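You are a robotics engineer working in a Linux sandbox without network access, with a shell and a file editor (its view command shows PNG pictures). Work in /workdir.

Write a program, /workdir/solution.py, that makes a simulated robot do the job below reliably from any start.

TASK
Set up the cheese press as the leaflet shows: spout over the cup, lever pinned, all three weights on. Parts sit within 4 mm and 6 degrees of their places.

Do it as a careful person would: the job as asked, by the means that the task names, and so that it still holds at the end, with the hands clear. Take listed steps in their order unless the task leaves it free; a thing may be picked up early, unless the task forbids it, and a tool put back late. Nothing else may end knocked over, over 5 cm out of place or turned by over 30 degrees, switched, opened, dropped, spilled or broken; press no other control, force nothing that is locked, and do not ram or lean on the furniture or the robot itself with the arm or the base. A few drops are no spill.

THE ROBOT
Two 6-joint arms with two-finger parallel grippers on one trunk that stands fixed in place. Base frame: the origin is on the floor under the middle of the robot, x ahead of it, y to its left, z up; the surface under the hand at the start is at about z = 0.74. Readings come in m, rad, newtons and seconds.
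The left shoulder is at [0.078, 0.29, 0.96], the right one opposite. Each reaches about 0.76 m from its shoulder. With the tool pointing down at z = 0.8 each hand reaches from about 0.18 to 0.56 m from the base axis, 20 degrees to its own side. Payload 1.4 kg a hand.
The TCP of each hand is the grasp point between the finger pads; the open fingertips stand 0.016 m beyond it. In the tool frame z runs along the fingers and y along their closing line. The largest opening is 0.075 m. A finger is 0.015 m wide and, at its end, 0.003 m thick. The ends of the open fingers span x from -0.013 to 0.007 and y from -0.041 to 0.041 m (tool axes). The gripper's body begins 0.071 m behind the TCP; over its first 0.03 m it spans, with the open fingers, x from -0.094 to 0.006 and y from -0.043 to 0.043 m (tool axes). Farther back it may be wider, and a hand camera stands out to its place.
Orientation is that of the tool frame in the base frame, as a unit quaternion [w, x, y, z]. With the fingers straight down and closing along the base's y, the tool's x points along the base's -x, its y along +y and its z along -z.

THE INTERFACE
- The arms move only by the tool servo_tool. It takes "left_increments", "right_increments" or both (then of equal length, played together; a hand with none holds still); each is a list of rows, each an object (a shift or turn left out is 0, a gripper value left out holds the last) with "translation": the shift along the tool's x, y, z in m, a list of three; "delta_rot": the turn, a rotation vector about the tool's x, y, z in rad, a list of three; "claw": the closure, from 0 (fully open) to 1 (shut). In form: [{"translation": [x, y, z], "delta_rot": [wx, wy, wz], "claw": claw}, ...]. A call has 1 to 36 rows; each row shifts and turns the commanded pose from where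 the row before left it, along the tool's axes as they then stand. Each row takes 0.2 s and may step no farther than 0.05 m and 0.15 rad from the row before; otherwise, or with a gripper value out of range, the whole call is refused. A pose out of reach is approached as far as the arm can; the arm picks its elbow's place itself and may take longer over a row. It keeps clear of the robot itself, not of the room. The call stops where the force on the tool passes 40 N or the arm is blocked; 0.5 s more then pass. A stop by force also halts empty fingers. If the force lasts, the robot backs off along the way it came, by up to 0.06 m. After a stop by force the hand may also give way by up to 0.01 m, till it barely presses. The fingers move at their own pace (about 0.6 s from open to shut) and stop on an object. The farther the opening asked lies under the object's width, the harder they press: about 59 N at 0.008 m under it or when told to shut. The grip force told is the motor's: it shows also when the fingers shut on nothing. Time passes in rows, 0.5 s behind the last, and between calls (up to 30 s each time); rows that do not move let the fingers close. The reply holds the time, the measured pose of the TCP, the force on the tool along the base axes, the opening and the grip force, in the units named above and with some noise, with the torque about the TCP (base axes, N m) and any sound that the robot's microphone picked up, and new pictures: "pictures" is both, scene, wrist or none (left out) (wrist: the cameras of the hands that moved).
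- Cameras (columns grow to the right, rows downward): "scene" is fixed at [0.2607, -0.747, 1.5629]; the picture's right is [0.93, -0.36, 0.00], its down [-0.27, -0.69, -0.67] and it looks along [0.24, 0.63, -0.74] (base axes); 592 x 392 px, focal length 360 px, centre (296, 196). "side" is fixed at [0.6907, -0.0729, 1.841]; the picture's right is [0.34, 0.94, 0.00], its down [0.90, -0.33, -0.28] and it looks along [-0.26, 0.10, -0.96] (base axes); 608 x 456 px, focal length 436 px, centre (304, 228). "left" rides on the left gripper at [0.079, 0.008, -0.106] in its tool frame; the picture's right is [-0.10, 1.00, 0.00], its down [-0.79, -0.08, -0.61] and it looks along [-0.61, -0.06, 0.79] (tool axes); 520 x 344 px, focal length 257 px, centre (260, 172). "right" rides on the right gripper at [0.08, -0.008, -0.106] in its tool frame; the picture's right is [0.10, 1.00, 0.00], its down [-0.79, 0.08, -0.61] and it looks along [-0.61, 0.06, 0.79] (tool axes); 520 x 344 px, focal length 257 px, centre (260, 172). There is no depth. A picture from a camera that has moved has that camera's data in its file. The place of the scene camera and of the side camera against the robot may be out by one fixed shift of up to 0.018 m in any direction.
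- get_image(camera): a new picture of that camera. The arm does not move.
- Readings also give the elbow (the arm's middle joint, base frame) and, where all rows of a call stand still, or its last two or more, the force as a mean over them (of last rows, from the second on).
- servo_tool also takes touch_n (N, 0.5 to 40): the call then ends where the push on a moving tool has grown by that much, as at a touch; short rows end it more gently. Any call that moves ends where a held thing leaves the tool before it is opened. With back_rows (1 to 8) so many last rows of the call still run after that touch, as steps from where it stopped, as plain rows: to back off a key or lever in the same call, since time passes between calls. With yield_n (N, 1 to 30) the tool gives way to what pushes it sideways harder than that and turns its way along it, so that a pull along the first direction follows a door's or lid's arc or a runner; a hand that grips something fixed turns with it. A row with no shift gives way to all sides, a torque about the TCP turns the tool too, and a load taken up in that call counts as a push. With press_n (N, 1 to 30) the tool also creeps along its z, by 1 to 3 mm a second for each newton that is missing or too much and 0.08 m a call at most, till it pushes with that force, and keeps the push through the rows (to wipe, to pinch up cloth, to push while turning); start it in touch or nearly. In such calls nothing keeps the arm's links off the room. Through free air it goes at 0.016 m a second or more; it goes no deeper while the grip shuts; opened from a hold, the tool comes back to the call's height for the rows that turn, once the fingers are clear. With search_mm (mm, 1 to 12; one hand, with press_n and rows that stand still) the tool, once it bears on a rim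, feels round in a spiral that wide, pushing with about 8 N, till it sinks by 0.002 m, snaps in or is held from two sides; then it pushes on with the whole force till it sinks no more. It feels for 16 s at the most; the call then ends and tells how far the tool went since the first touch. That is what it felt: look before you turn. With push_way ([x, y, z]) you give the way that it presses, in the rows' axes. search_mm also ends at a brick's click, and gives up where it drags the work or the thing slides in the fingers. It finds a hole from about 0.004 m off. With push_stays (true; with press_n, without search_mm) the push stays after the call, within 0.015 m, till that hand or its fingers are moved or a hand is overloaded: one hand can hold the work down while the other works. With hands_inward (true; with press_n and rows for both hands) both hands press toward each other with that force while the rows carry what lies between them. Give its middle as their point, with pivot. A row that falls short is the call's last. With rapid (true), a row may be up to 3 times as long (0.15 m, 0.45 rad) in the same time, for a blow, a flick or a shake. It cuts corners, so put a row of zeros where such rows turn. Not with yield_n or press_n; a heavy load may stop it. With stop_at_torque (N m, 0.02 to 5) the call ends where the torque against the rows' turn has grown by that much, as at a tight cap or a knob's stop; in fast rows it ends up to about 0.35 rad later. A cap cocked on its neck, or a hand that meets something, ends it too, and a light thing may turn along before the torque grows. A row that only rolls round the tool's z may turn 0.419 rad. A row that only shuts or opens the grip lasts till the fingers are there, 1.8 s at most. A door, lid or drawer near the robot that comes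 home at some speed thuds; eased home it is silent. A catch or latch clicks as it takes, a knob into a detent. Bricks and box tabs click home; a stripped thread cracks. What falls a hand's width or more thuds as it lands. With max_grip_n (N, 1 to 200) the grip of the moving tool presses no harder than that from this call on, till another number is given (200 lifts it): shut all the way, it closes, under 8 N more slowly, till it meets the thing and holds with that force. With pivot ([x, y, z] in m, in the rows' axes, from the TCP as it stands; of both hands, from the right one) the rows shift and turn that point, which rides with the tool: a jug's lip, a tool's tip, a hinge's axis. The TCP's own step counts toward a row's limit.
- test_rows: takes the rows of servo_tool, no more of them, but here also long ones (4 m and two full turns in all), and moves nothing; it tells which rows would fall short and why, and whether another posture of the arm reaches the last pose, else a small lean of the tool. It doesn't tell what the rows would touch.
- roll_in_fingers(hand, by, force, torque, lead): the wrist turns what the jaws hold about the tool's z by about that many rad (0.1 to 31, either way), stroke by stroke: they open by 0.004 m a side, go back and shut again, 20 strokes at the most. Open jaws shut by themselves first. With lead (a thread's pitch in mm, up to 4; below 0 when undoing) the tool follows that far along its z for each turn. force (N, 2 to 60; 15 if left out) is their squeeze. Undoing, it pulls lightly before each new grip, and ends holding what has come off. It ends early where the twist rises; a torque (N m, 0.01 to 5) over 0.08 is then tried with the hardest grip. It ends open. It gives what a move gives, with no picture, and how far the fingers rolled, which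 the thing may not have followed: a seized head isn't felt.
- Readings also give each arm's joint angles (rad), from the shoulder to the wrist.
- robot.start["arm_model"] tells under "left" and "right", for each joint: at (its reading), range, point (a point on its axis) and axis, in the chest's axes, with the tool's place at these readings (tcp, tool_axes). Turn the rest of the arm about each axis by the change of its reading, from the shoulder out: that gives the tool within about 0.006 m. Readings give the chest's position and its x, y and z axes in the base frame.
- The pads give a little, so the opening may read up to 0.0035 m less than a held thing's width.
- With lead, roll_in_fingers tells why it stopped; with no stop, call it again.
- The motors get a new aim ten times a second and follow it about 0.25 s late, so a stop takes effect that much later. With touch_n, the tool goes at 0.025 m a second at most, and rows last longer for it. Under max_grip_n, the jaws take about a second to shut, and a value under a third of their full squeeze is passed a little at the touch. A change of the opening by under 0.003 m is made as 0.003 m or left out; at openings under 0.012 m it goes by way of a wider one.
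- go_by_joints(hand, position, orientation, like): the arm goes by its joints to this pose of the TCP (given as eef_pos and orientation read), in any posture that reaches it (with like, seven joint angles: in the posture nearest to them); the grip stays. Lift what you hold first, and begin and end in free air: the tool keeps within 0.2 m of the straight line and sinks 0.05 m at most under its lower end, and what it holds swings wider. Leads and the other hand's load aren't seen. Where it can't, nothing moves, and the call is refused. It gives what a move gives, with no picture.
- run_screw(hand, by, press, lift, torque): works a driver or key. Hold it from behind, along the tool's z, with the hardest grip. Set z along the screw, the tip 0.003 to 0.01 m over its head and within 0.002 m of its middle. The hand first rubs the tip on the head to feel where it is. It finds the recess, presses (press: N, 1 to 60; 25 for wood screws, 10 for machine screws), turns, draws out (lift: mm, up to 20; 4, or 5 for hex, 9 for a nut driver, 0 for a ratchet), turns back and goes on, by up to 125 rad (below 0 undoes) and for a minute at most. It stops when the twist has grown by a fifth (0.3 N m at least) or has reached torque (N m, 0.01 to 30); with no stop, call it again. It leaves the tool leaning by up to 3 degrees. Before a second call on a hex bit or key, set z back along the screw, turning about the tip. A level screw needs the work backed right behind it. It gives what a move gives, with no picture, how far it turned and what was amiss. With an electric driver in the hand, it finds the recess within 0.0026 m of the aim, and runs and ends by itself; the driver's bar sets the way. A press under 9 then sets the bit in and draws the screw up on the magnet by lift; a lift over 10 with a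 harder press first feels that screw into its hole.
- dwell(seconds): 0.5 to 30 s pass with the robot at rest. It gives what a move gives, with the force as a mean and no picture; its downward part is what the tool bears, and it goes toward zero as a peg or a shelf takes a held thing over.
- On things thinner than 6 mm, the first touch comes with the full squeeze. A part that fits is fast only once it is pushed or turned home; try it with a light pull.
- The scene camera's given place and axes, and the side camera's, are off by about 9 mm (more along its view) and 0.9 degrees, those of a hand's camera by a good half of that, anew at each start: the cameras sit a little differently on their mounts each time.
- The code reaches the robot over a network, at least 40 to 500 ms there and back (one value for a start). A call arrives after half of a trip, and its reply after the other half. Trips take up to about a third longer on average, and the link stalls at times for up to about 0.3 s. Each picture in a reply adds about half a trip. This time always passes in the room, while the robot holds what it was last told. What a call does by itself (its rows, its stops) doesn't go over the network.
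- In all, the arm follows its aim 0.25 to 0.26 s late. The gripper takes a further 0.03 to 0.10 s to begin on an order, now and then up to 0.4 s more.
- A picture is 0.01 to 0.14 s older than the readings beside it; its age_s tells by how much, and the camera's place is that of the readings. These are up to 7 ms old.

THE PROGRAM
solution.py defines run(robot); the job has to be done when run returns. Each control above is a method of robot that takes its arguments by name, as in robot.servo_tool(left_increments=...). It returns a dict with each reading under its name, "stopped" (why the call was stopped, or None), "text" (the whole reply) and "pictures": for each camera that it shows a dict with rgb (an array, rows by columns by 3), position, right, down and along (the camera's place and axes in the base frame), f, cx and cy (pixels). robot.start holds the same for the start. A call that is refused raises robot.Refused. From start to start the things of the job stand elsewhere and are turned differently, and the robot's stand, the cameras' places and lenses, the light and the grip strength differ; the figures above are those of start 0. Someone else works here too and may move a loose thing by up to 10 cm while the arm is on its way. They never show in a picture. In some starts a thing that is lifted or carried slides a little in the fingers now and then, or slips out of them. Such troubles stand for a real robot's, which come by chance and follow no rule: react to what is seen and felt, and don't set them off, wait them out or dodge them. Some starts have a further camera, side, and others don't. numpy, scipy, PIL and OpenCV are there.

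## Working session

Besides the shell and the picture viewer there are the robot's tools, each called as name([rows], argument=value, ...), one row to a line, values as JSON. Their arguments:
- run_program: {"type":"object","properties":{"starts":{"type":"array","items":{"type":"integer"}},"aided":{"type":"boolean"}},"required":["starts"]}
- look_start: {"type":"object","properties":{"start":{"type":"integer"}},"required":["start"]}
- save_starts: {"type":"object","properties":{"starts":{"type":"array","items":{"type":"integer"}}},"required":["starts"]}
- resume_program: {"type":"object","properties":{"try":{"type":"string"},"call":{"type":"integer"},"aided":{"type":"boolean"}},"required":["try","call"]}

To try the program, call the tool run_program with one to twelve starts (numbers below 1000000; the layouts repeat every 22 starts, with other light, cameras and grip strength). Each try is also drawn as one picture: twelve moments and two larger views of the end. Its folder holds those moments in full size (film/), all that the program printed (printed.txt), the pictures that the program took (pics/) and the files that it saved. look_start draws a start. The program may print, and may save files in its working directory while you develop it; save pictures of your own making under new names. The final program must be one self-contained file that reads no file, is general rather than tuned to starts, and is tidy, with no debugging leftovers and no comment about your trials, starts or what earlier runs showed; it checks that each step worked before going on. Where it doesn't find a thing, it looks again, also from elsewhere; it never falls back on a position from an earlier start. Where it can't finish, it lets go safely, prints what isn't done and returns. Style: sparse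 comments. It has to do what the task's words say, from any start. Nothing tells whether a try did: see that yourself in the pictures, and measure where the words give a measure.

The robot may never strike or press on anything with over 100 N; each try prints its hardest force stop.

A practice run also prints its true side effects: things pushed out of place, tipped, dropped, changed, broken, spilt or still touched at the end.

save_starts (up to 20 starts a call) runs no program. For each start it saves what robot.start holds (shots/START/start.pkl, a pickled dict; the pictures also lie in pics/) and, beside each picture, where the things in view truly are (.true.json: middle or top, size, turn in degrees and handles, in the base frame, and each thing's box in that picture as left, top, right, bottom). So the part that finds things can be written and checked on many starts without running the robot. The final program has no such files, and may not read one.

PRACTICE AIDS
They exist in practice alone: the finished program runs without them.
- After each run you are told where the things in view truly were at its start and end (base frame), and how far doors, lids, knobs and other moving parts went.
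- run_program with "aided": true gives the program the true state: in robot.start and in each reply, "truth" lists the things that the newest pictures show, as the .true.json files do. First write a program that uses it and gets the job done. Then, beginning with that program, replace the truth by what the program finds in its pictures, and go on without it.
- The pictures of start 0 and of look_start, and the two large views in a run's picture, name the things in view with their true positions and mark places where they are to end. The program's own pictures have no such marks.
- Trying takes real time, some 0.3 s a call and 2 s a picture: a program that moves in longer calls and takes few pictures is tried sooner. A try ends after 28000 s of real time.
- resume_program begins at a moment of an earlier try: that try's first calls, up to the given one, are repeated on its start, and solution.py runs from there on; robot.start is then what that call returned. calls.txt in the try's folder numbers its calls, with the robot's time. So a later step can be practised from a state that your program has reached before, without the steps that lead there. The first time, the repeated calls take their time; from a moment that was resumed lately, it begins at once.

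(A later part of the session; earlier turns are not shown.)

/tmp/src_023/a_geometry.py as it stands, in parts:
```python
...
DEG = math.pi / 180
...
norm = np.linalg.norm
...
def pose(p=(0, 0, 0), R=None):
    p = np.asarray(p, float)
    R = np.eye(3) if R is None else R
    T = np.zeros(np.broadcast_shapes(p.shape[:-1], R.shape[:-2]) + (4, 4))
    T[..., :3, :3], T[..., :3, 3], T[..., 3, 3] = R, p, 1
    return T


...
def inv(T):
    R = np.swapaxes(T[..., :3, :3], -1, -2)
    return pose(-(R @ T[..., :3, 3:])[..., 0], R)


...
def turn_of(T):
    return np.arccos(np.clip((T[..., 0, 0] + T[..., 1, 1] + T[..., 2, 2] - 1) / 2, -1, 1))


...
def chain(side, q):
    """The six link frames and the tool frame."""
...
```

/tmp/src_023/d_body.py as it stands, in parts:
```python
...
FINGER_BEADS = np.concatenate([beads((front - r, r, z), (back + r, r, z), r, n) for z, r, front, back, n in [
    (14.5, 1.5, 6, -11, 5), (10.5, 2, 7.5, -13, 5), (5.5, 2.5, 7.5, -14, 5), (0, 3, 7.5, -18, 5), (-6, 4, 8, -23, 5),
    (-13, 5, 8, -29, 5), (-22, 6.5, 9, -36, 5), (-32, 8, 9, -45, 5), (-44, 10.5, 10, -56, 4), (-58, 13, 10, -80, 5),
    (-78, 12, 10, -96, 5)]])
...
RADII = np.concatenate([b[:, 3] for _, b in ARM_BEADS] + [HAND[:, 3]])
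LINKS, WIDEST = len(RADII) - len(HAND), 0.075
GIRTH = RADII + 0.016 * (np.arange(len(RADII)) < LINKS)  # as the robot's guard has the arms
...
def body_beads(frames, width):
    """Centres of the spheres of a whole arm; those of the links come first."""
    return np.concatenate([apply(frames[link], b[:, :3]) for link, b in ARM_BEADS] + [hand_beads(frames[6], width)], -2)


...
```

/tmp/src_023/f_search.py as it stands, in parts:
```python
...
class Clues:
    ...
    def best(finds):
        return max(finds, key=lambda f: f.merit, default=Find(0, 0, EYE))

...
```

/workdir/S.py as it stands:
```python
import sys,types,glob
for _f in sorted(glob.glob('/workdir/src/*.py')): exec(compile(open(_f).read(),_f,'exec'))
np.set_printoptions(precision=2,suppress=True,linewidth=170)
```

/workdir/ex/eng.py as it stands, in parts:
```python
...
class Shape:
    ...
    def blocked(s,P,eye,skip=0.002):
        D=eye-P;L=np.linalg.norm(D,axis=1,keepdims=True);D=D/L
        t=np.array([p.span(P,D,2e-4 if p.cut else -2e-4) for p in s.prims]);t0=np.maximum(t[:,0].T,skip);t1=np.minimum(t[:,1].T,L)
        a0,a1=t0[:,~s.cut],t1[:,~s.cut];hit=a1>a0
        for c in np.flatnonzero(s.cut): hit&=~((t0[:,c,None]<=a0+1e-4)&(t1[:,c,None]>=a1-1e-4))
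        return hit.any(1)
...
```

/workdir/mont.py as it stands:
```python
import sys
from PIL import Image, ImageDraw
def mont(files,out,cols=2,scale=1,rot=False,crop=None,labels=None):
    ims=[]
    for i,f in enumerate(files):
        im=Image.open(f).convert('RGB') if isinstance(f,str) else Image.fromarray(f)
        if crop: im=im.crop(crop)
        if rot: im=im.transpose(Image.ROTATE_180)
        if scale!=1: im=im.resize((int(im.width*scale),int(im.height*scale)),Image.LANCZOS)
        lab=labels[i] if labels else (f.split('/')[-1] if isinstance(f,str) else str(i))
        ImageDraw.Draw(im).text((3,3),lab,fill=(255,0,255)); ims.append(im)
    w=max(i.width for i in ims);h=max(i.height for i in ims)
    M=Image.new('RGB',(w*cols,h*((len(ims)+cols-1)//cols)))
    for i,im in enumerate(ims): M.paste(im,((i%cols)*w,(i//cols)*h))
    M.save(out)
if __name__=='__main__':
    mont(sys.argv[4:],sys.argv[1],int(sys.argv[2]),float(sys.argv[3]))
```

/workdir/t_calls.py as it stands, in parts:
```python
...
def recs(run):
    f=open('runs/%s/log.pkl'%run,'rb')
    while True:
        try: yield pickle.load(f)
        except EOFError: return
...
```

```bash
cd /workdir; grep -n "^def \|^class " src/e_vision.py; sed -n '/^def track/,$p' src/e_vision.py
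```

```text
4:class Eye:
53:class Sight:
100:class View(Eye):
158:def about_middle(shape, T, cov):
164:def root(cov):
169:def anneal(sights, cov, random, tries=3000):
205:def align(sights, cov, z, mean=np.zeros(6)):
228:def blur_of(sight, cov):
237:def match(view, thing, cov):
257:def track(view, thing, slip=None, content=0.35, least=0.35):
282:def edge_votes(sight):
290:def holes_agree(view, lever):
300:def follow_spout(view, pan):
313:def finger_slip(thing):
318:def regain(view, thing):
342:class Jaws:
355:def find_mount(view):
def track(view, thing, slip=None, content=0.35, least=0.35):
    """Updates the filter from one thing in one picture. True: seen, False: not there, None: can't tell.

    The farther it would have slipped, the better it has to fit there."""
    camera = view.arm.camera
    view.pose, view.fingers = camera.pose, finger_poses(view.arm.tool, view.arm.width)
    cov = thing.doubt(camera)
    best, thing.share, slipped = match(view, thing, cov), 0.0, 0
    for scale, gain, enough in SLIPS if best and slip is not None else ():
        if best.absent or best.share < min(content, 0.95 - gain):
            other = match(view, thing, cov + scale * slip)
            if other and not other.absent and other.share > (0.5 if best.absent else max(enough, best.share + gain)):
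                best, slipped = other, scale
    if slipped:
        thing.loosen(slipped * slip)
    if best:
        thing.share = best.share
    if not best or best.absent or best.share < least:
        return False if best and best.absent else None
    floor = about_middle(thing.shape, thing.pose, spread(2.5, 1) if thing.kind in ('rack', 'leaflet') else spread(0.15, 0.06))
    damping = np.linalg.inv(np.eye(6) + best.information @ floor)
    view.world.learn(thing, camera, damping @ best.information, damping @ best.gradient)
    return True


def edge_votes(sight):
    """For each edge sample, how much the picture speaks for it or against it."""
    if not len(sight.rows):
        return np.zeros(0)
    offset, clear = sight.eye.nearest_edge(*sight.rates(np.zeros(6))[:2], 2)
    return sight.weight * (clear * np.exp(-offset ** 2 / 1.5) - 0.4)


def holes_agree(view, lever):
    """How much better the lever's holes fit a picture as it is thought to lie than end for end."""
    votes = []
    for T in (lever.pose, lever.pose @ END_FOR_END):
        sight = view.sight(lever.shape, T, view.screens(lever), 3000)
        hole = (np.abs(np.abs(sight.rows[:, 0, 0]) - 0.1455) < 0.006) & (np.abs(sight.rows[:, 1, 0]) < 0.999)
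        votes.append(edge_votes(sight) @ hole)
    return votes[0] - votes[1]


def follow_spout(view, pan):
    """Turns the pan to where a picture shows its spout, if that is missing where it should be."""
    def votes(turn):
        T = pan.pose @ turn
        return edge_votes(Sight(view, SPOUT, T, view.screens(pan) + [(pan.shape, T, -0.2 * MM)], 100)).sum()

    if votes(EYE) < -8:
        turn = max(rot(2, np.arange(-90, 91, 1.5) * DEG), key=votes)
        if votes(turn) > 18:
            pan.local = pan.local @ turn
            pan.unsettle(0, (0, 0, 2))


def finger_slip(thing):
    A = adjoint(inv(thing.local))
    return A @ spread((6, 1, 6), (3, 12, 3)) @ A.T


def regain(view, thing):
    """Looks whether a held thing has slid or swung far, or the base has been shifted with all it bears."""
    local, cov, best = thing.local, view.world.cov.copy(), (max(0.6, thing.share + 0.2), None)
    if thing.holder:
        slides = pose(grid(np.arange(-45, 46, 15), (0,), np.arange(-45, 46, 15)) * MM)
        starts, slip = np.r_[rot(1, np.array([20, -20, 40, -40, 60, -60, 85, -85]) * DEG), slides] @ local, finger_slip(thing)
        pads = grid((-8 * MM, 2 * MM), (thing.holder.width / 2,), (-8 * MM, 0, 10 * MM))
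        starts = starts[gaps_to(thing.shape, EYE, apply(inv(starts), pads), 0) < 5 * MM]
    else:
        x, y, yaw = grid(np.arange(-0.1, 0.11, 0.04), np.arange(-0.1, 0.11, 0.04), (-0.35, 0, 0.35)).T
        starts, slip = local @ pose(np.c_[x, y, 0 * x]) @ rot(2, yaw), spread((15, 15, 0.2), (0.1, 0.1, 7))
    for thing.local in starts:
        found = match(view, thing, thing.doubt(view.arm.camera) + slip)
        if found and not found.absent and found.share > best[0]:
            best = found.share, thing.local
    if best[1] is not None:
        thing.local = best[1]
        thing.loosen(slip)
        if track(view, thing, least=0.6):
            return True
    thing.local, view.world.cov = local, cov
    return False


class Jaws:
    """The outline of the open fingers, as a shape."""

    def __init__(self, width):
        rows = np.concatenate([edge_rows(stations(a, b), unit(b - a), UP, UP)
                               for a, b in zip(FINGER_OUTLINE, FINGER_OUTLINE[1:])])
        rows[:, 0, 1] += width / 2
        self.rows = np.r_[rows, rows * [1, -1, 1]]

    def features(self, eye):
        return self.rows, np.full(len(self.rows), 0.7), np.zeros(len(self.rows), bool)


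def find_mount(view):
    """Learns from the fingers how the camera sits on the hand."""
    arm = view.arm
    sight = Sight(view, Jaws(arm.width), arm.tool, [], 260)
    cov = arm.doubt(arm.camera)
    z = anneal([sight], 2.5 * cov, view.world.random, 8000)
    z, information, gradient, share = align([sight], cov, z)
    if share > 0.6:
        view.world.learn(arm, arm.camera, information, gradient)
```

```bash
cd /workdir; cat t_calls.py; cat rp.py | head -60; grep -n "blocked" runs/02[0-4]_start*/log.txt | cut -c1-220 | head -40
```

```text
import sys,pickle,numpy as np
np.set_printoptions(precision=3,suppress=True,linewidth=220)
def recs(run):
    f=open('runs/%s/log.pkl'%run,'rb')
    while True:
        try: yield pickle.load(f)
        except EOFError: return
if __name__=='__main__':
    run,a,b,arm=sys.argv[1],int(sys.argv[2]),int(sys.argv[3]),sys.argv[4]
    for n,name,k,r in recs(run):
        if a<=n<=b and name in('servo_tool','get_image'):
            rows=k.get(arm+'_increments',[])
            print(n,name[:5],'%.1f'%r.get('clock',0),len(rows),'q',np.delete(np.array(r.get(arm+'_joint angles',np.zeros(7))),2),'p',np.array(r.get(arm+'_eef_pos',[])),'F',np.array(r.get(arm+'_contact_force',[])).round(1),'T',np.array(r.get(arm+'_ft_torque',[])).round(2),r.get('stopped') or '')
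"""replay(run, ck, upto, old=True): feeds a dev run's logged replies to the program again; gives (globals, job). Log: TMP/log.txt"""
import sys, os, glob, pickle, types, cv2, numpy as np
from PIL import Image
TMP = os.environ.get('RP', '/tmp/rp')
def records(d):
    f = open(f'/workdir/runs/{d}/log.pkl', 'rb')
    while True:
        try: yield pickle.load(f)
        except Exception: return
class End(SystemExit): pass
def replay(d, ck, upto, old=True, prep=None):
    pngs = sorted(p for p in glob.glob(f'/workdir/runs/{d}/pics/*.png') if '/000_' not in p)
    pngs.sort(key=lambda p: int(os.path.basename(p).split('_')[0]))
    calls, k = {}, 0
    for r in records(d):
        if r[1] == 'start': start = r[3]
        elif r[1] != 'look':
            calls[r[0]] = r[1:] + (k,); k += r[1] == 'get_image'
    pngs = pngs[len(pngs) - k:]
    src = open(f'/workdir/runs/{d}/solution.py').read() if old else ''.join(open(f).read() for f in sorted(glob.glob('/workdir/src/*.py'))) + open('/workdir/dev/hooks.py').read()
    os.makedirs(TMP, exist_ok=True); os.chdir(TMP); open('sol.py', 'w').write(src)
    M = types.ModuleType('sol'); sys.modules['sol'] = M; g = M.__dict__; exec(compile(src, TMP + '/sol.py', 'exec'), g)
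    class Robot:
        class Refused(Exception): pass
        def __getattr__(s, name):
            def call(**kw):
                n = g['_tap'].n + 1
                for key, rows in kw.items():
                    for i, row in enumerate(rows if key.endswith('increments') else ()):
                        if np.linalg.norm(row.get('translation', 0)) > .05 or np.linalg.norm(row.get('delta_rot', 0)) > .15: print('REFUSED', n, i, row); raise s.Refused('row')
                if n > upto or n not in calls or calls[n][0] != name or name == 'get_image' and calls[n][1] != kw:
                    s.pending = name, kw; print('replay ends before', n, name); raise End
                r = calls[n][2]
                if name == 'get_image': r = {**r, 'pictures': {c: {**p, 'rgb': np.array(Image.open(pngs[calls[n][3]]).convert('RGB'))} for c, p in r['pictures'].items()}}
                return r
            return call
    robot = Robot(); robot.start, robot.calls = start, calls
    tap = g['Tap'](robot); g['LIMIT'] = 1e9
    if prep: prep(g)
    try:
        if ck:
            tap.n, job = g['_U'](open(glob.glob(f'/workdir/runs/{d}/ck_{ck}_*')[0], 'rb')).load()
            job.robot, job.views = tap, []
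            for a in job.world.arms: a.__dict__.setdefault('drag', np.zeros(6)); a.__dict__.setdefault('barred', [])
            if job.world.things['cup'].fitted: g['Job'].clear_the_way = lambda j: None
        else:
            job = g['Job'](tap); job.survey()
        job.assemble()
    except End: pass
    except g['Trouble'] as e: print('Trouble', e)
    return g, job
if __name__ == '__main__':
    replay(sys.argv[1], int(sys.argv[2]), int(sys.argv[3]), len(sys.argv) < 5); os.system('cut -c1-200 ' + TMP + '/log.txt | tail -40')
runs/020_start180/log.txt:639: 489  965.8    !! servo_tool {'stopped': 'stopped in row 18 (left hand): the arm was blocked; the commanded pose is now the measured one'}
runs/020_start180/log.txt:640: 489  965.8   TROUBLE spindle: stopped in row 18 (left hand): the arm was blocked; the commanded pose is now the measured one
runs/024_start224/log.txt:627: 476 1003.6    !! servo_tool {'stopped': 'stopped in row 4 (left hand): the arm was blocked; the commanded pose is now the measured one'}
runs/024_start224/log.txt:631: 478 1007.8    !! servo_tool {'stopped': 'stopped in row 3 (left hand): the arm was blocked; the commanded pose is now the measured one'}
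runs/024_start224/log.txt:632: 479 1009.6    !! servo_tool {'stopped': 'stopped in row 2 (left hand): the arm was blocked; the commanded pose is now the measured one'}
runs/024_start224/log.txt:633: 479 1009.6   TROUBLE spindle: stopped in row 2 (left hand): the arm was blocked; the commanded pose is now the measured one
```

```bash
cd /workdir; grep -n -v "glide\|shove\|press (" runs/024_start222/log.txt | sed -n '/FIT pan/,$p' | cut -c1-200 | head -70; sed -n '/^def match/,/^def track/p' src/e_vision.py; grep -n "GOOD_SHARE\|SLIPS =" src/e_vision.py; grep -n "leaflet" src/b_shapes.py
```

```text
108:  83  190.8   FIT pan left
109:  84  198.3     travel left (0.577 -0.034 0.829) pitch 43 
110:  85  198.3     look l bas:69 lea:80 pan:56 lev:86 rac:64 pos:74 
113:  88  200.8     look l bas:67 lea:79 pan:62 lev:87 rac:61 pos:72 
123:  97  212.4     slide True gap -1.0 off [ 3.1 -3.6  0.5 -9.7 -3.8  1.3] F [ 0.5 -1.1 -1.5] 
127: 101  216.2   MISLAID spindle
128: 101  216.2     look l bas:62 lea:82 pan:59 rac:56 pos:60 
130: 102  218.5     slide True gap -0.3 off [  2.6  -1.8   0.   -4.9 -12.7   0.2] F [-2.9  1.5 -0.9] 
134: 106  222.0     look l bas:50 lea:85 pan:61 rac:40 pos:48 
135: 106  222.0     enter True gap 0.3 off [ 4.1 -3.6  0.3 -2.5  7.6 -1. ] F [ 6.2 -3.9 -1.2] [1.8s]
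137: 108  225.0     grip left 35.6 -> 35.3 mm 0 N 
139: 110  226.8   MISLAID base
140: 110  226.8   MISLAID pan
141: 110  226.8   MISLAID post
142: 110  226.8   MISLAID rack
143: 110  226.8     look l bas?5 pan?12 
144: 110  226.8   LOOK_OVER pan
145: 110  226.8   misfit pan 10.8 mm 0.9 0.9 deg 
146: 110  226.8   TROUBLE pan: it is not in its place
147: 110  226.8   SEEK base
148: 111  232.5     travel left (0.482 0.117 0.991) pitch 31 
149: 112  232.5     look l lea:81 fol:55 cup:43 pin:50 
150: 112  232.5   REGAIN base True [5.1s]
151: 112  232.5   find pan True [748.3 177.5 786.2] tilt 95  0.77 [2.1s]
152: 112  232.5   find rack False [ 631.2 -308.6  752.6] tilt 0  0.06 
153: 112  232.5   find post False [ 626.  -165.4  830.6] tilt 0  0.11 [3.9s]
154: 112  232.5   find spindle False [ 604.3 -241.1  794.3] tilt 39  0.22 [2.3s]
155: 112  232.5   plan pan: handover cost 6.6 left (0.740 0.193 0.854) pitch 79 
156: 112  232.5   TAKE pan left
157: 113  255.0     travel left (0.693 0.221 0.862) pitch 79 
158: 114  255.0     look l bas:65 lea:70 pan?30 
159: 114  255.0   TROUBLE pan: it is not to be seen
160: 114  255.0   SEEK pan
161: 116  264.3     travel left (0.599 0.272 1.019) pitch 42 
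162: 117  264.3     look l bas:68 lea:75 mol:37 cup:51 
163: 117  264.3   find pan False [748.3 177.5 786.2] tilt 95  0.30 [2.4s]
164: 117  264.3   find rack False [ 631.2 -308.6  752.6] tilt 0  0.06 
165: 117  264.3   find post False [ 626.  -165.4  830.6] tilt 0  0.11 [2.0s]
166: 117  264.3   find spindle False [ 604.3 -241.1  794.3] tilt 39  0.22 [2.1s]
167: 118  277.8     travel left (0.536 0.189 1.031) pitch 32 
168: 119  277.8     look l bas:73 lea:64 mol:81 
169: 119  277.8   find pan False [748.3 177.5 786.2] tilt 95  0.30 [2.2s]
170: 119  277.8   find rack False [ 631.2 -308.6  752.6] tilt 0  0.06 
171: 119  277.8   find post False [ 626.  -165.3  830.6] tilt 0  0.11 [1.8s]
172: 119  277.8   find spindle False [ 604.3 -241.1  794.3] tilt 39  0.22 [2.0s]
173: 120  291.0     travel left (0.616 0.208 1.037) pitch 45 
174: 121  291.0     look l bas:62 lea:75 mol:76 cup:58 
175: 121  291.0   find pan False [748.3 177.5 786.2] tilt 95  0.30 [2.8s]
176: 121  291.0   find rack False [ 631.2 -308.5  752.6] tilt 0  0.06 
177: 121  291.0   find post False [ 626.  -165.2  830.7] tilt 0  0.11 [3.5s]
178: 121  291.0   find spindle False [ 604.3 -241.1  794.3] tilt 39  0.22 [2.2s]
179: 122  303.2     travel left (0.563 0.254 0.991) pitch 32 
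180: 123  303.2     look l bas:62 lea:75 mol:80 cup:56 
181: 123  303.2   find pan False [748.3 177.5 786.2] tilt 95  0.30 [3.3s]
182: 123  303.2   find rack False [ 631.2 -308.5  752.6] tilt 0  0.06 
183: 123  303.2   find post False [ 626.1 -165.2  830.7] tilt 0  0.11 [4.8s]
184: 123  303.2   find spindle False [ 604.3 -241.1  794.3] tilt 39  0.22 [2.5s]
185: 124  317.3     travel left (0.494 0.088 0.989) pitch 25 
186: 125  317.3     look l bas:67 lea:54 fol:66 cup:45 
187: 125  317.3   find pan False [748.3 177.5 786.2] tilt 95  0.30 [3.4s]
188: 125  317.3   find rack False [ 631.2 -308.5  752.6] tilt 0  0.06 
189: 125  317.3   find post True [ 626.2 -166.4  831. ] tilt 0  0.56 [5.0s]
190: 125  317.3   find spindle False [ 604.3 -241.1  794.3] tilt 39  0.22 [2.8s]
191: 126  332.8     travel left (0.598 0.237 1.009) pitch 38 
192: 127  332.8     look l bas:69 lea:74 mol:84 
193: 127  332.8   find pan False [748.3 177.5 786.2] tilt 95  0.30 [4.1s]
194: 127  332.8   find rack True [ 631.  -311.7  752.5] tilt 0  0.68 
195: 127  332.8   find spindle False [ 604.3 -241.1  794.3] tilt 39  0.22 [2.6s]
196: 128  347.6     travel left (0.488 0.148 1.002) pitch 32 
197: 129  347.6     look l bas:66 lea:58 mol:80 
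def match(view, thing, cov):
    """How a thing fits a picture near where it is expected; None if too little of it is in view."""
    sight, z = view.sight(thing.shape, thing.pose, view.screens(thing)), np.zeros(6)
    if sight.weight.sum() < 40:
        return None
    if blur_of(sight, cov) > 1.3:
        z = anneal([sight], cov, view.world.random)
        moved = view.sight(thing.shape, thing.pose @ nudge(z), sight.screens[:-1])
        if moved.weight.sum() < 40:
            return None
        sight.rows, sight.weight, sight.rim = moved.rows, moved.weight, moved.rim
    z, information, gradient, share = align([sight], cov, z)
    absent = sight.bare(z) > (0.3 if thing.kind == 'pan' else 0.06) or share < 0.12 and sight.weight.sum() > 120
    return Match(share, absent, information, gradient)


SLIPS = (0.03, 0.07, 0.55), (0.3, 0.3, 0.62), (1, 0.33, 0.62)
END_FOR_END, GOOD_SHARE = rot(2, math.pi), 0.55


def track(view, thing, slip=None, content=0.35, least=0.35):
253:SLIPS = (0.03, 0.07, 0.55), (0.3, 0.3, 0.62), (1, 0.33, 0.62)
254:END_FOR_END, GOOD_SHARE = rot(2, math.pi), 0.55
242:        'leaflet': Shape(Block([(x, y + t, z) for x in (-210, 210) for y, z in ((0, 0), (151, 264)) for t in (0, 4)], WHITE)),
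249:SHAPES['leaflet'].halo = np.random.default_rng(0).uniform((-0.22, -0.03, 0.001), (0.22, -0.004, 0.002), (300, 3))
```

```bash
cd /workdir; export OMP_NUM_THREADS=1 OPENBLAS_NUM_THREADS=1; cat > t_x5.py <<'E'
import sys,glob,os
from S import *
from t_calls import recs
res=[]
for d in sorted(glob.glob('runs/02[0234]_start*')):
    run=os.path.basename(d); best=[]
    try:
      for n,name,k,r in recs(run):
        if name!='servo_tool': continue
        B=[body_beads(chain(s,np.delete(np.array(r[a+'_joint angles']),2)),r[a+'_width']) for a,s in (('left',-1),('right',1))]
        D=cdist(*B)
        G=D-RADII[:,None]-RADII; g2=D-GIRTH[:,None]-GIRTH
        i,j=np.unravel_index(G.argmin(),G.shape)
        best.append((round(G.min()*1e3),round(g2.min()*1e3),n,i,j,'BLOCKED' if r.get('stopped') and 'blocked' in r['stopped'] else ''))
    except Exception as e: print(run,e)
    print(run,sorted(best)[:3],[b for b in best if b[-1]],flush=True)
print(LINKS,len(RADII),len(FINGER_BEADS))
E
python t_x5.py 2>&1 | sed 's/np.int64//g' | cut -c1-260
```

```text
020_start176 [(13, 13, 398, (62), (140), ''), (14, 14, 393, (62), (140), ''), (14, 14, 394, (62), (140), '')] []
020_start177 [(27, 27, 204, (72), (107), ''), (28, 28, 203, (77), (107), ''), (35, 35, 202, (72), (97), '')] []
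020_start178 [(24, 24, 225, (140), (58), ''), (24, 24, 226, (140), (58), ''), (25, 25, 224, (141), (58), '')] []
020_start179 [(18, 18, 167, (140), (141), ''), (19, 19, 175, (140), (141), ''), (20, 20, 166, (140), (141), '')] []
020_start180 [(32, 32, 454, (77), (73), ''), (34, 34, 179, (98), (130), ''), (34, 34, 180, (98), (130), '')] [(240, 240, 489, (124), (62), 'BLOCKED')]
020_start181 [(5, 5, 419, (121), (62), ''), (17, 15, 418, (121), (57), ''), (18, 16, 414, (125), (62), '')] []
020_start182 [(34, 34, 272, (102), (44), ''), (34, 34, 273, (102), (44), ''), (35, 35, 271, (102), (44), '')] []
020_start183 [(24, 24, 196, (77), (102), ''), (24, 24, 197, (77), (102), ''), (30, 30, 195, (77), (97), '')] []
020_start184 [(16, 16, 272, (112), (73), ''), (25, 25, 271, (112), (73), ''), (26, 26, 235, (112), (62), '')] []
020_start185 [(22, 22, 254, (115), (72), ''), (25, 25, 199, (61), (59), ''), (31, 31, 373, (122), (55), '')] []
022_start186 [(26, 26, 416, (116), (72), ''), (28, 28, 415, (115), (18), ''), (34, 34, 408, (124), (18), '')] []
022_start187 [(8, 8, 212, (72), (18), ''), (10, 10, 209, (116), (62), ''), (11, 11, 210, (116), (62), '')] []
022_start188 [(20, 20, 324, (41), (141), ''), (20, 20, 325, (41), (141), ''), (22, 22, 437, (97), (141), '')] []
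022_start189 [(53, 38, 81, (116), (141), ''), (62, 53, 80, (116), (141), ''), (64, 57, 82, (116), (141), '')] []
022_start190 [(29, 29, 464, (116), (141), ''), (30, 30, 324, (28), (141), ''), (30, 30, 463, (116), (141), '')] []
022_start191 [(28, 28, 405, (140), (62), ''), (28, 28, 437, (116), (133), ''), (29, 29, 408, (140), (62), '')] []
022_start192 [(6, 6, 440, (116), (141), ''), (8, 8, 439, (111), (141), ''), (13, 13, 441, (116), (141), '')] []
022_start193 [(3, 3, 432, (121), (116), ''), (7, 7, 431, (116), (43), ''), (17, 17, 426, (111), (23), '')] []
022_start194 [(29, 25, 497, (67), (140), ''), (30, 24, 496, (67), (140), ''), (31, 25, 495, (67), (140), '')] []
022_start195 [(34, 34, 144, (116), (59), ''), (35, 25, 193, (112), (136), ''), (35, 35, 132, (125), (59), '')] []
023_start209 [(10, 10, 213, (116), (62), ''), (11, 11, 214, (116), (62), ''), (11, 11, 215, (116), (62), '')] []
023_start210 [(17, 17, 195, (72), (107), ''), (18, 18, 194, (72), (107), ''), (22, 22, 290, (38), (141), '')] []
023_start211 [(27, 11, 298, (112), (13), ''), (31, 15, 297, (117), (13), ''), (31, 15, 299, (112), (13), '')] []
023_start212 [(16, 16, 405, (116), (23), ''), (25, 25, 401, (116), (18), ''), (26, 26, 398, (116), (18), '')] []
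023_start213 [(-2, -2, 495, (82), (18), ''), (-2, -2, 496, (82), (18), ''), (-1, -1, 494, (82), (23), '')] []
023_start214 [(30, 30, 252, (112), (23), ''), (30, 30, 253, (112), (23), ''), (30, 30, 286, (140), (23), '')] []
023_start215 [(14, 14, 171, (34), (44), ''), (20, 20, 195, (77), (107), ''), (20, 20, 196, (77), (107), '')] []
023_start216 [(39, 39, 208, (68), (18), ''), (39, 39, 332, (59), (141), ''), (45, 45, 186, (68), (18), '')] []
023_start217 [(22, 22, 405, (116), (14), ''), (27, 27, 406, (107), (14), ''), (28, 28, 400, (125), (14), '')] []
023_start218 [(-4, -4, 555, (43), (48), ''), (-4, -4, 556, (48), (48), ''), (-3, -3, 557, (48), (48), '')] []
024_start219 [(13, 13, 235, (62), (121), ''), (14, 14, 236, (62), (125), ''), (15, 15, 234, (62), (121), '')] []
024_start220 [(34, 34, 393, (62), (141), ''), (35, 35, 394, (62), (141), ''), (35, 35, 395, (62), (141), '')] []
024_start221 [(24, 24, 209, (72), (102), ''), (24, 24, 210, (72), (102), ''), (28, 28, 208, (72), (97), '')] []
024_start222 [(255, 233, 15, (2), (125), ''), (275, 269, 38, (67), (67), ''), (278, 262, 5, (1), (140), '')] []
024_start223 [(18, 18, 274, (40), (141), ''), (19, 19, 273, (40), (141), ''), (20, 20, 223, (116), (33), '')] []
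024_start224 [(7, 7, 437, (116), (116), ''), (22, 22, 436, (102), (38), ''), (24, 24, 100, (125), (62), '')] [(74, 74, 476, (122), (141), 'BLOCKED'), (84, 84, 478, (122), (141), 'BLOCKED'), (83, 83, 479, (108), (141), 'BLOCKED')]
024_start225 [(35, 35, 405, (16), (44), ''), (39, 34, 373, (116), (72), ''), (42, 42, 167, (68), (131), '')] []
024_start226 [(35, 35, 212, (107), (39), ''), (35, 35, 213, (107), (39), ''), (41, 41, 210, (102), (44), '')] []
024_start227 [(22, 22, 447, (67), (136), ''), (22, 22, 457, (57), (141), ''), (25, 25, 448, (56), (130), '')] []
024_start228 [(15, 15, 371, (116), (42), ''), (19, 19, 372, (116), (62), ''), (25, 25, 364, (125), (53), '')] []
14 142 54
```

```bash
cd /workdir; sed -n 596,660p runs/024_start224/log.txt | cut -c1-200; python t_calls.py 024_start224 470 482 left | cut -c1-220
```

```text
 448  931.7       glide r off [-0.8 -0.6 -2.8 -1.8  4.9 -6.4] lead [0.3 1.5 2.7] F [ 0.8  0.2 -1.2] 
 449  931.7     look r bas?0 lea:61 rac:95 spi:92 
 449  931.7   plan spindle: relay cost 2.6 right (0.657 -0.338 0.805) pitch 44 [1.6s]
 449  931.7   PUT_DOWN spindle right
 451  946.0     travel right (0.329 0.264 0.793) pitch 43 
 452  946.0     look r bas:79 spi:93 
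 453  948.3       glide r off [-1.5  0.4  0.2  2.1  1.1  3.2] lead [2.6 3.2 4.2] F [-1.5 -6.3  1.7] 
 454  950.2       glide r off [ 0.1  2.9  5.1  9.2 -4.4  3.5] lead [2.6 3.2 4.2] F [-1.6 -2.7  0.9] 
 455  951.5       glide r off [ 0.2  0.1  0.6  0.4 -0.7  0.6] lead [2.6 3.2 4.2] F [ 0.3 -0.6  0.7] 
 456  953.1     grip right 70.6 -> 70.5 mm 0 N 
 457  955.2       glide r off [-0.2  0.5 -1.9  1.  -0.9  1.9] lead [1.5 3.5 5.5] F [ 0.5  1.2 -1.5] 
 458  955.2     look r bas:78 spi:89 
 458  955.2   plan spindle: fit cost 0.6 left (0.345 0.291 0.764) pitch 16 
 460  966.5     travel right (0.291 -0.445 1.031) pitch 11 
 460  966.5   TAKE spindle left
 461  971.1     travel left (0.352 0.305 0.816) pitch 16 
 462  971.1     look l bas:83 spi:57 
 463  973.7       glide l off [ 0.4  0.4  0.2 -0.4  0.6 -1.4] lead [-1.   0.5 -0.4] F [-0.6  0.5  1.4] 
 464  973.7     look l bas:75 spi:70 
 465  976.0       glide l off [-0.2 -0.1  0.1  2.   3.2  1.3] lead [-0.8  0.6 -0.5] F [-1.  -0.1  0.7] 
 466  977.5     grip left 0.0 -> 7.8 mm 60 N 
 467  979.7       glide l off [-0.4 -0.4  0.7  0.  -5.4  1.2] lead [-0.7  0.7 -1. ] F [-0.3 -0.4 -0.9] 
 468  979.7     look l bas:72 spi:72 
 468  979.7   plan spindle: fit cost 0.2 left (0.343 0.290 0.809) pitch 16 
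 468  979.7   FIT spindle left
 470  991.9     travel left (0.519 -0.142 0.990) pitch 88 
 471  991.9     look l bas?0 lev:97 spi:62 
 472  998.4     travel right (0.523 -0.220 0.901) pitch 57 
 473  999.7       glide l off [ 0.7  0.4 -0.1  1.5 -4.2  4.7] lead [-0.7 -0.1  3. ] F [ 0.3  0.2 -0.2] 
 474  999.7     look l bas?0 lev:94 spi:68 
 475  999.7     look r bas:90 lea:95 lev:82 rac:76 spi:81 
 476 1003.6    !! servo_tool {'stopped': 'stopped in row 4 (left hand): the arm was blocked; the commanded pose is now the measured one'}
 476 1003.6   WITHDRAW spindle gap 21.8
 477 1005.7       glide l off [-2.8 -1.7 -0.2  1.5 -0.8 -3.2] lead [0.7 0.3 0.1] F [-2.2  3.1 -0.6] 
 477 1005.7     slide True gap 26.8 off [-2.8 -1.7 -0.   1.5 -0.8 -3.2] F [-2.2  3.1 -0.6] 
 478 1007.8    !! servo_tool {'stopped': 'stopped in row 3 (left hand): the arm was blocked; the commanded pose is now the measured one'}
 479 1009.6    !! servo_tool {'stopped': 'stopped in row 2 (left hand): the arm was blocked; the commanded pose is now the measured one'}
 479 1009.6   TROUBLE spindle: stopped in row 2 (left hand): the arm was blocked; the commanded pose is now the measured one
 479 1009.6   plan spindle: fit cost 0.3 left (0.516 -0.139 0.985) pitch 88 
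 480 1015.3     travel right (0.290 -0.446 1.031) pitch 11 
 480 1015.3   FIT spindle left
 480 1015.3   TROUBLE spindle: no free way
 480 1015.3   plan spindle: fit cost 0.3 left (0.516 -0.139 0.985) pitch 88 
 480 1015.3   FIT spindle left
 480 1015.3   TROUBLE spindle: no free way
 480 1015.3   plan spindle: relay cost 2.2 left (0.516 -0.139 0.985) pitch 88 
 480 1015.3   PUT_DOWN spindle left
 480 1015.3   TROUBLE spindle: no free way
 480 1015.3   plan spindle: relay cost 2.2 left (0.516 -0.139 0.985) pitch 88 
 480 1015.3   PUT_DOWN spindle left
 480 1015.3   TROUBLE spindle: no free way
 480 1015.3   plan spindle: relay cost 2.2 left (0.516 -0.139 0.985) pitch 88 
 480 1015.3   PUT_DOWN spindle left
 480 1015.3   TROUBLE spindle: no free way
 480 1015.3   plan spindle: relay cost 2.2 left (0.516 -0.139 0.985) pitch 88 
 480 1015.3   PUT_DOWN spindle left
 480 1015.3   TROUBLE spindle: no free way
 480 1015.3   plan spindle: relay cost 2.2 left (0.516 -0.139 0.985) pitch 88 
 480 1015.3   PUT_DOWN spindle left
 480 1015.3   TROUBLE spindle: no free way
 480 1015.3   plan spindle: relay cost 2.2 left (0.516 -0.139 0.985) pitch 88 
 480 1015.3   PUT_DOWN spindle left
 480 1015.3   TROUBLE spindle: no free way
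 480 1015.3   plan spindle: relay cost 2.2 left (0.516 -0.139 0.985) pitch 88 
 480 1015.3   PUT_DOWN spindle left
470 servo 991.9 19 q [ 0.913  0.571  1.772 -0.89   1.969 -0.003] p [ 0.484 -0.144  1.037] F [-0.6  1.1 -0.8] T [-0.02  0.    0.02] 
471 get_i 0.0 0 q [0. 0. 0. 0. 0. 0.] p [] F [] T [] 
472 servo 998.4 0 q [ 0.913  0.571  1.772 -0.888  1.969 -0.003] p [ 0.485 -0.144  1.038] F [-1.7  0.9 -0.9] T [-0.02  0.03 -0.02] 
473 servo 999.7 2 q [ 0.913  0.595  1.796 -0.969  1.983 -0.01 ] p [ 0.485 -0.141  1.031] F [ 0.3  0.2 -0.2] T [ 0.02  0.03 -0.03] 
474 get_i 0.0 0 q [0. 0. 0. 0. 0. 0.] p [] F [] T [] 
475 get_i 0.0 0 q [0. 0. 0. 0. 0. 0.] p [] F [] T [] 
476 servo 1003.6 4 q [ 0.937  0.632  1.812 -1.063  2.005 -0.183] p [ 0.48  -0.142  1.023] F [ 0.5  0.3 -0.4] T [ 0.01  0.01 -0.03] stopped in row 4 (left hand): the arm was blocked; the commanded pose is now the measured
477 servo 1005.7 6 q [ 0.922  0.595  1.812 -0.995  1.983 -0.016] p [ 0.48  -0.143  1.029] F [-2.2  3.1 -0.6] T [ 0.05  0.05 -0.01] 
478 servo 1007.8 3 q [ 0.916  0.572  1.803 -0.942  1.977 -0.014] p [ 0.482 -0.141  1.035] F [-0.3  0.7 -0.2] T [ 0.01 -0.03  0.02] stopped in row 3 (left hand): the arm was blocked; the commanded pose is now the measured
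479 servo 1009.6 2 q [ 0.916  0.572  1.803 -0.929  1.977 -0.012] p [ 0.481 -0.141  1.032] F [ 0.  -0.7 -0.5] T [-0.01  0.   -0.01] stopped in row 2 (left hand): the arm was blocked; the commanded pose is now the measured
480 servo 1015.3 0 q [ 0.916  0.572  1.803 -0.929  1.977 -0.012] p [ 0.481 -0.141  1.031] F [ 0.3 -0.1 -0.2] T [-0.02 -0.01 -0.02] 
481 servo 1032.9 31 q [-0.529  0.005  1.613  1.367  1.47  -0.518] p [0.29  0.44  1.028] F [ 1.7 -0.1 -0.2] T [ 0.    0.   -0.02] 
```

```bash
cd /workdir; export OMP_NUM_THREADS=1 OPENBLAS_NUM_THREADS=1; cat > t_x6.py <<'E'
import sys,glob,os
from S import *
from t_calls import recs
np.set_printoptions(precision=3,suppress=True,linewidth=200)
for n,name,k,r in recs('024_start224'):
    if name=='look' and 470<=n<=476:
        B=r['beads']; D=cdist(*B); G=D-RADII[:,None]-RADII
        i,j=np.unravel_index(G.argmin(),G.shape); print(n,'true gap',G.min(),i,j,B[0][i],B[1][j])
        L=G[:LINKS]; i,j=np.unravel_index(L.argmin(),L.shape); print('  left links',L.min(),i,j,B[0][i],B[1][j])
        L=G[:,:LINKS]; i,j=np.unravel_index(L.argmin(),L.shape); print('  right links',L.min(),i,j,B[0][i],B[1][j])
    if name=='servo_tool' and 472<=n<=481:
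        B=[body_beads(chain(s,np.delete(np.array(r[a+'_joint angles']),2)),r[a+'_width']) for a,s in (('left',-1),('right',1))]
        D=cdist(*B); G=D-RADII[:,None]-RADII
        L=G[:LINKS]; i,j=np.unravel_index(L.argmin(),L.shape); print(n,'read left links',L.min(),i,j,B[0][i],B[1][j])
        L=G[:,:LINKS]; i,j=np.unravel_index(L.argmin(),L.shape); print('  read right links',L.min(),i,j,B[0][i],B[1][j])
        print('  ',np.array(r['right_joint angles']),r['right_eef_pos'],r['left_elbow'],r['right_elbow'])
        for a in k:
            if 'incr' in a and n in(476,478,479): print([np.r_[x.get('translation',[0]*3),x.get('delta_rot',[0]*3)] for x in k[a]])
        if n in (476,): print(r['text'])
E
python t_x6.py; ls runs/024_start224/film; python lv.py 024_start224 474,475
```

```text
471 true gap 0.25369788369587265 125 62 [ 0.433 -0.125  1.071] [ 0.348 -0.398  1.101]
  left links 0.28237531901293156 13 62 [ 0.377 -0.061  1.074] [ 0.348 -0.398  1.101]
  right links 0.3055868182209702 13 1 [ 0.377 -0.061  1.074] [ 0.076 -0.317  1.071]
472 read left links 0.1638543042930801 13 141 [ 0.335 -0.056  1.097] [ 0.415 -0.231  0.978]
  read right links 0.15314979379251026 68 12 [ 0.495 -0.156  1.034] [ 0.477 -0.353  1.018]
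   [-0.127  0.602  0.     1.768  0.197  0.731  0.939] [0.5229, -0.2105, 0.8968] [0.1589, 0.1711, 1.1819] [0.2281, -0.3208, 1.178]
473 read left links 0.15989029978566957 13 141 [ 0.333 -0.054  1.086] [ 0.415 -0.231  0.979]
  read right links 0.15572166795383485 68 12 [ 0.496 -0.153  1.028] [ 0.477 -0.353  1.019]
   [-0.127  0.6    0.     1.768  0.197  0.731  0.939] [0.5228, -0.2103, 0.8969] [0.163, 0.167, 1.1791] [0.2281, -0.3208, 1.178]
474 true gap 0.06447959703920766 68 34 [ 0.531 -0.153  0.979] [ 0.539 -0.209  0.938]
  left links 0.1379480053810583 13 141 [ 0.376 -0.059  1.063] [ 0.417 -0.24   0.985]
  right links 0.1699240883029099 125 9 [ 0.432 -0.123  1.062] [ 0.405 -0.354  1.075]
475 true gap 0.0646192214543391 68 34 [ 0.531 -0.152  0.979] [ 0.539 -0.209  0.938]
  left links 0.1380769809561587 13 141 [ 0.376 -0.059  1.063] [ 0.417 -0.24   0.985]
  right links 0.17000584550577758 125 9 [ 0.432 -0.123  1.062] [ 0.405 -0.354  1.075]
476 read left links 0.15318685906991877 13 141 [ 0.324 -0.059  1.072] [ 0.415 -0.231  0.979]
  read right links 0.1516981060470458 125 8 [ 0.378 -0.127  1.082] [ 0.375 -0.34   1.106]
   [-0.127  0.6    0.     1.768  0.197  0.731  0.939] [0.5229, -0.2106, 0.8969] [0.164, 0.1581, 1.173] [0.2281, -0.3208, 1.178]
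[array([ 0.001, -0.002, -0.002,  0.002, -0.016,  0.05 ]), array([ 0.001, -0.002, -0.002,  0.002, -0.016,  0.05 ]), array([ 0.001, -0.002, -0.002,  0.002, -0.016,  0.05 ]), array([0, 0, 0, 0, 0, 0])]
clock: 1003.6
left_eef_pos: [0.4801, -0.142, 1.0231]
left_orientation: [0.75, 0.189, 0.616, -0.149]
left_contact_force: [0.5, 0.3, -0.4]
left_ft_torque: [0.01, 0.01, -0.03]
left_width: 0.0078
left_finger_force: 60.3
left_joint angles: [0.937, 0.632, 0.0, 1.812, -1.063, 2.005, -0.183]
left_elbow: [0.164, 0.1581, 1.173]
right_eef_pos: [0.5229, -0.2106, 0.8969]
right_orientation: [0.084, 0.346, 0.812, 0.462]
right_contact_force: [0.7, -0.2, 0.5]
right_ft_torque: [0.0, -0.01, 0.01]
right_width: 0.0745
right_finger_force: 0.0
right_joint angles: [-0.127, 0.6, 0.0, 1.768, 0.197, 0.731, 0.939]
right_elbow: [0.2281, -0.3208, 1.178]
left joints allow a turn about the tool's z of: [1.745, -2.094]
chest position: [-0.0001, -0.0, 0.9601]
chest axes: [[1.0, 0.0, 0.0], [0.0, 1.0, 0.0], [0.0, 0.0, 1.0]]
stops so far: 1
stopped in row 4 (left hand): the arm was blocked; the commanded pose is now the measured one
477 read left links 0.16021411939992372 13 141 [ 0.328 -0.054  1.083] [ 0.415 -0.231  0.979]
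  read right links 0.15331143591343693 68 12 [ 0.491 -0.155  1.027] [ 0.477 -0.353  1.019]
   [-0.127  0.6    0.     1.768  0.197  0.731  0.939] [0.5229, -0.2107, 0.8969] [0.1611, 0.1659, 1.1791] [0.228, -0.3217, 1.178]
478 read left links 0.16459337920068742 13 141 [ 0.331 -0.053  1.092] [ 0.415 -0.231  0.979]
  read right links 0.15597844872575284 68 12 [ 0.492 -0.153  1.032] [ 0.477 -0.353  1.019]
   [-0.127  0.6    0.     1.768  0.197  0.731  0.939] [0.5229, -0.2108, 0.8969] [0.159, 0.1709, 1.1819] [0.228, -0.3217, 1.178]
[array([-0.007,  0.001,  0.002, -0.001, -0.   , -0.   ]), array([-0.007,  0.001,  0.002, -0.001, -0.   , -0.   ]), array([0, 0, 0, 0, 0, 0])]
479 read left links 0.1636604218242879 13 141 [ 0.331 -0.053  1.091] [ 0.415 -0.231  0.979]
  read right links 0.15586462258577422 68 12 [ 0.492 -0.153  1.029] [ 0.477 -0.353  1.019]
   [-0.127  0.6    0.     1.768  0.197  0.731  0.939] [0.5229, -0.2108, 0.8969] [0.159, 0.1709, 1.1819] [0.228, -0.3217, 1.178]
[array([-0.,  0., -0.,  0., -0., -0.]), array([0, 0, 0, 0, 0, 0])]
480 read left links 0.2715087814988509 13 1 [ 0.331 -0.053  1.091] [ 0.078 -0.31   1.071]
  read right links 0.2715087814988509 13 1 [ 0.331 -0.053  1.091] [ 0.078 -0.31   1.071]
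   [-0.522  0.005  0.     1.606  1.37   1.492 -0.511] [0.2894, -0.4418, 1.0296] [0.159, 0.1709, 1.1819] [0.0791, -0.311, 1.2238]
481 read left links 0.5283666896161376 0 0 [0.078 0.31  1.02 ] [ 0.078 -0.31   1.02 ]
  read right links 0.5283666896161376 0 0 [0.078 0.31  1.02 ] [ 0.078 -0.31   1.02 ]
   [-0.522  0.005  0.     1.606  1.37   1.492 -0.511] [0.2891, -0.4418, 1.0298] [0.0778, 0.3108, 1.224] [0.0779, -0.311, 1.224]
00_0s.png
01_49s.png
02_73s.png
03_116s.png
04_193s.png
05_243s.png
06_337s.png
07_424s.png
08_592s.png
09_816s.png
10_914s.png
11_1033s.png
```

View /workdir/v/lv.png

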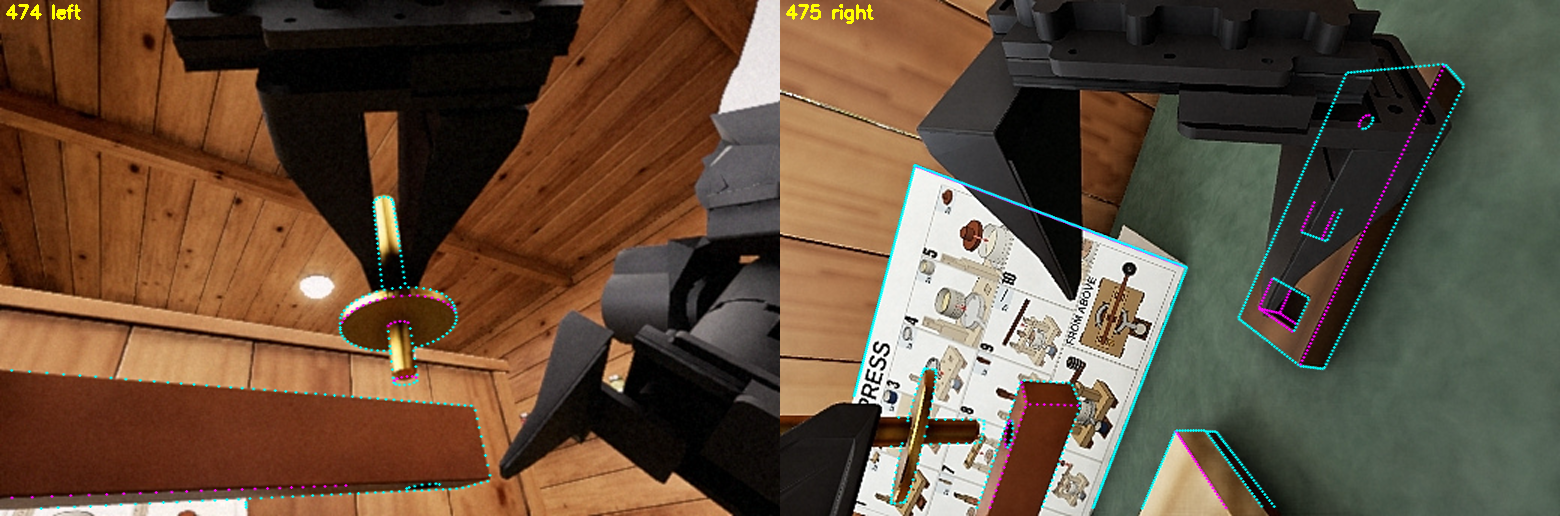

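```bash
cd /workdir; export OMP_NUM_THREADS=1 OPENBLAS_NUM_THREADS=1; cat > t_x5.py <<'E'
import sys,glob,os
from S import *
from t_calls import recs
out=[]
for d in sorted(glob.glob('runs/0[12][0-9]_start*')):
    run=os.path.basename(d); best=[]; last=None; blocked=[]
    try:
      for n,name,k,r in recs(run):
        if name=='servo_tool':
            last=r
            if r.get('stopped') and 'blocked' in r['stopped']:
                rows=len([v for a,v in k.items() if 'incr' in a][0]); a='left' if 'left hand' in r['stopped'] else 'right'
                blocked.append((n,r['stopped'][11:32],rows,np.round(r[a+'_eef_pos'],2).tolist(),round(norm(r[a+'_contact_force']))))
        if name=='look' and last:
            i=0 if k=='left' else 1
            w,x,y,z=last[k+'_orientation']; R=pose(last[k+'_eef_pos'],Rotation.from_quat([x,y,z,w]).as_matrix())
            T=r['tools'][i]
            best.append((round(norm(T[:3,3]-R[:3,3])*1e3),round(float(turn_of(inv(T)@R))/DEG),n,k[0]))
    except Exception as e: print(run,e)
    if best: out.append((max(best),run,sorted(best)[::-1][:5],max(b[1] for b in best),blocked))
for o in sorted(out)[::-1][:14]: print(*o[1:])
print()
for o in out:
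    if o[-1]: print(*o[1:])
E
python t_x5.py 2>&1 | sed 's/np.int64//g' | cut -c1-420
```

```text
025_start222 [Errno 2] No such file or directory: 'runs/025_start222/log.pkl'
024_start224 [(59, 9, 474, 'l'), (59, 9, 471, 'l'), (52, 10, 339, 'l'), (51, 10, 335, 'l'), (50, 10, 333, 'l')] 10 [(476, 'row 4 (left hand): th', 4, [0.48, -0.14, 1.02], 1), (478, 'row 3 (left hand): th', 3, [0.48, -0.14, 1.04], 1), (479, 'row 2 (left hand): th', 2, [0.48, -0.14, 1.03], 1)]
020_start180 [(57, 8, 494, 'l'), (57, 8, 491, 'l'), (56, 8, 507, 'l'), (56, 8, 502, 'l'), (48, 8, 220, 'l')] 10 [(489, 'row 18 (left hand): t', 18, [0.48, -0.14, 1.04], 1)]
018_start136 [(51, 9, 446, 'l'), (51, 9, 437, 'l'), (51, 9, 434, 'l'), (50, 9, 451, 'l'), (44, 9, 295, 'l')] 9 []
021_start180 [(44, 8, 618, 'l'), (43, 9, 604, 'l'), (43, 8, 626, 'l'), (42, 9, 606, 'l'), (42, 8, 622, 'l')] 9 []
016_start114 [(38, 8, 42, 'l'), (32, 9, 38, 'l'), (28, 9, 40, 'l'), (21, 9, 34, 'l'), (19, 9, 36, 'l')] 9 []
018_start141 [(36, 6, 228, 'r'), (36, 6, 219, 'r'), (31, 6, 307, 'r'), (31, 6, 301, 'r'), (31, 6, 47, 'r')] 8 []
020_start185 [(34, 6, 47, 'r'), (32, 7, 45, 'r'), (31, 6, 52, 'r'), (30, 5, 17, 'r'), (28, 3, 257, 'r')] 8 []
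019_start135 [(33, 6, 215, 'l'), (33, 6, 208, 'l'), (31, 6, 206, 'l'), (30, 5, 405, 'l'), (29, 5, 419, 'l')] 6 []
018_start134 [(31, 7, 253, 'l'), (31, 7, 248, 'l'), (31, 7, 234, 'l'), (31, 7, 231, 'l'), (30, 7, 310, 'l')] 7 []
020_start178 [(31, 7, 233, 'l'), (31, 6, 301, 'l'), (30, 7, 238, 'l'), (30, 7, 216, 'l'), (30, 7, 212, 'l')] 7 []
020_start179 [(31, 6, 189, 'l'), (31, 6, 187, 'l'), (30, 6, 193, 'l'), (28, 5, 264, 'l'), (28, 5, 262, 'l')] 6 []
016_start119 [(31, 6, 48, 'r'), (30, 6, 53, 'r'), (29, 6, 45, 'r'), (25, 3, 407, 'r'), (24, 6, 70, 'r')] 8 []
017_start113 [(30, 6, 210, 'l'), (30, 6, 204, 'l'), (30, 5, 279, 'l'), (29, 6, 202, 'l'), (29, 5, 277, 'l')] 6 []
024_start223 [(30, 6, 201, 'l'), (30, 6, 194, 'l'), (30, 6, 192, 'l'), (27, 5, 272, 'l'), (26, 5, 270, 'l')] 6 []

013_start0 [(12, 3, 485, 'l'), (12, 3, 481, 'l'), (12, 3, 479, 'l'), (12, 2, 488, 'l'), (11, 2, 548, 'l')] 6 [(552, 'row 15 (left hand): t', 17, [0.58, 0.33, 0.93], 15), (553, 'row 28 (left hand): t', 28, [0.54, 0.38, 0.93], 2), (554, 'row 26 (left hand): t', 26, [0.57, 0.39, 0.93], 2)]
020_start180 [(57, 8, 494, 'l'), (57, 8, 491, 'l'), (56, 8, 507, 'l'), (56, 8, 502, 'l'), (48, 8, 220, 'l')] 10 [(489, 'row 18 (left hand): t', 18, [0.48, -0.14, 1.04], 1)]
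024_start224 [(59, 9, 474, 'l'), (59, 9, 471, 'l'), (52, 10, 339, 'l'), (51, 10, 335, 'l'), (50, 10, 333, 'l')] 10 [(476, 'row 4 (left hand): th', 4, [0.48, -0.14, 1.02], 1), (478, 'row 3 (left hand): th', 3, [0.48, -0.14, 1.04], 1), (479, 'row 2 (left hand): th', 2, [0.48, -0.14, 1.03], 1)]
```

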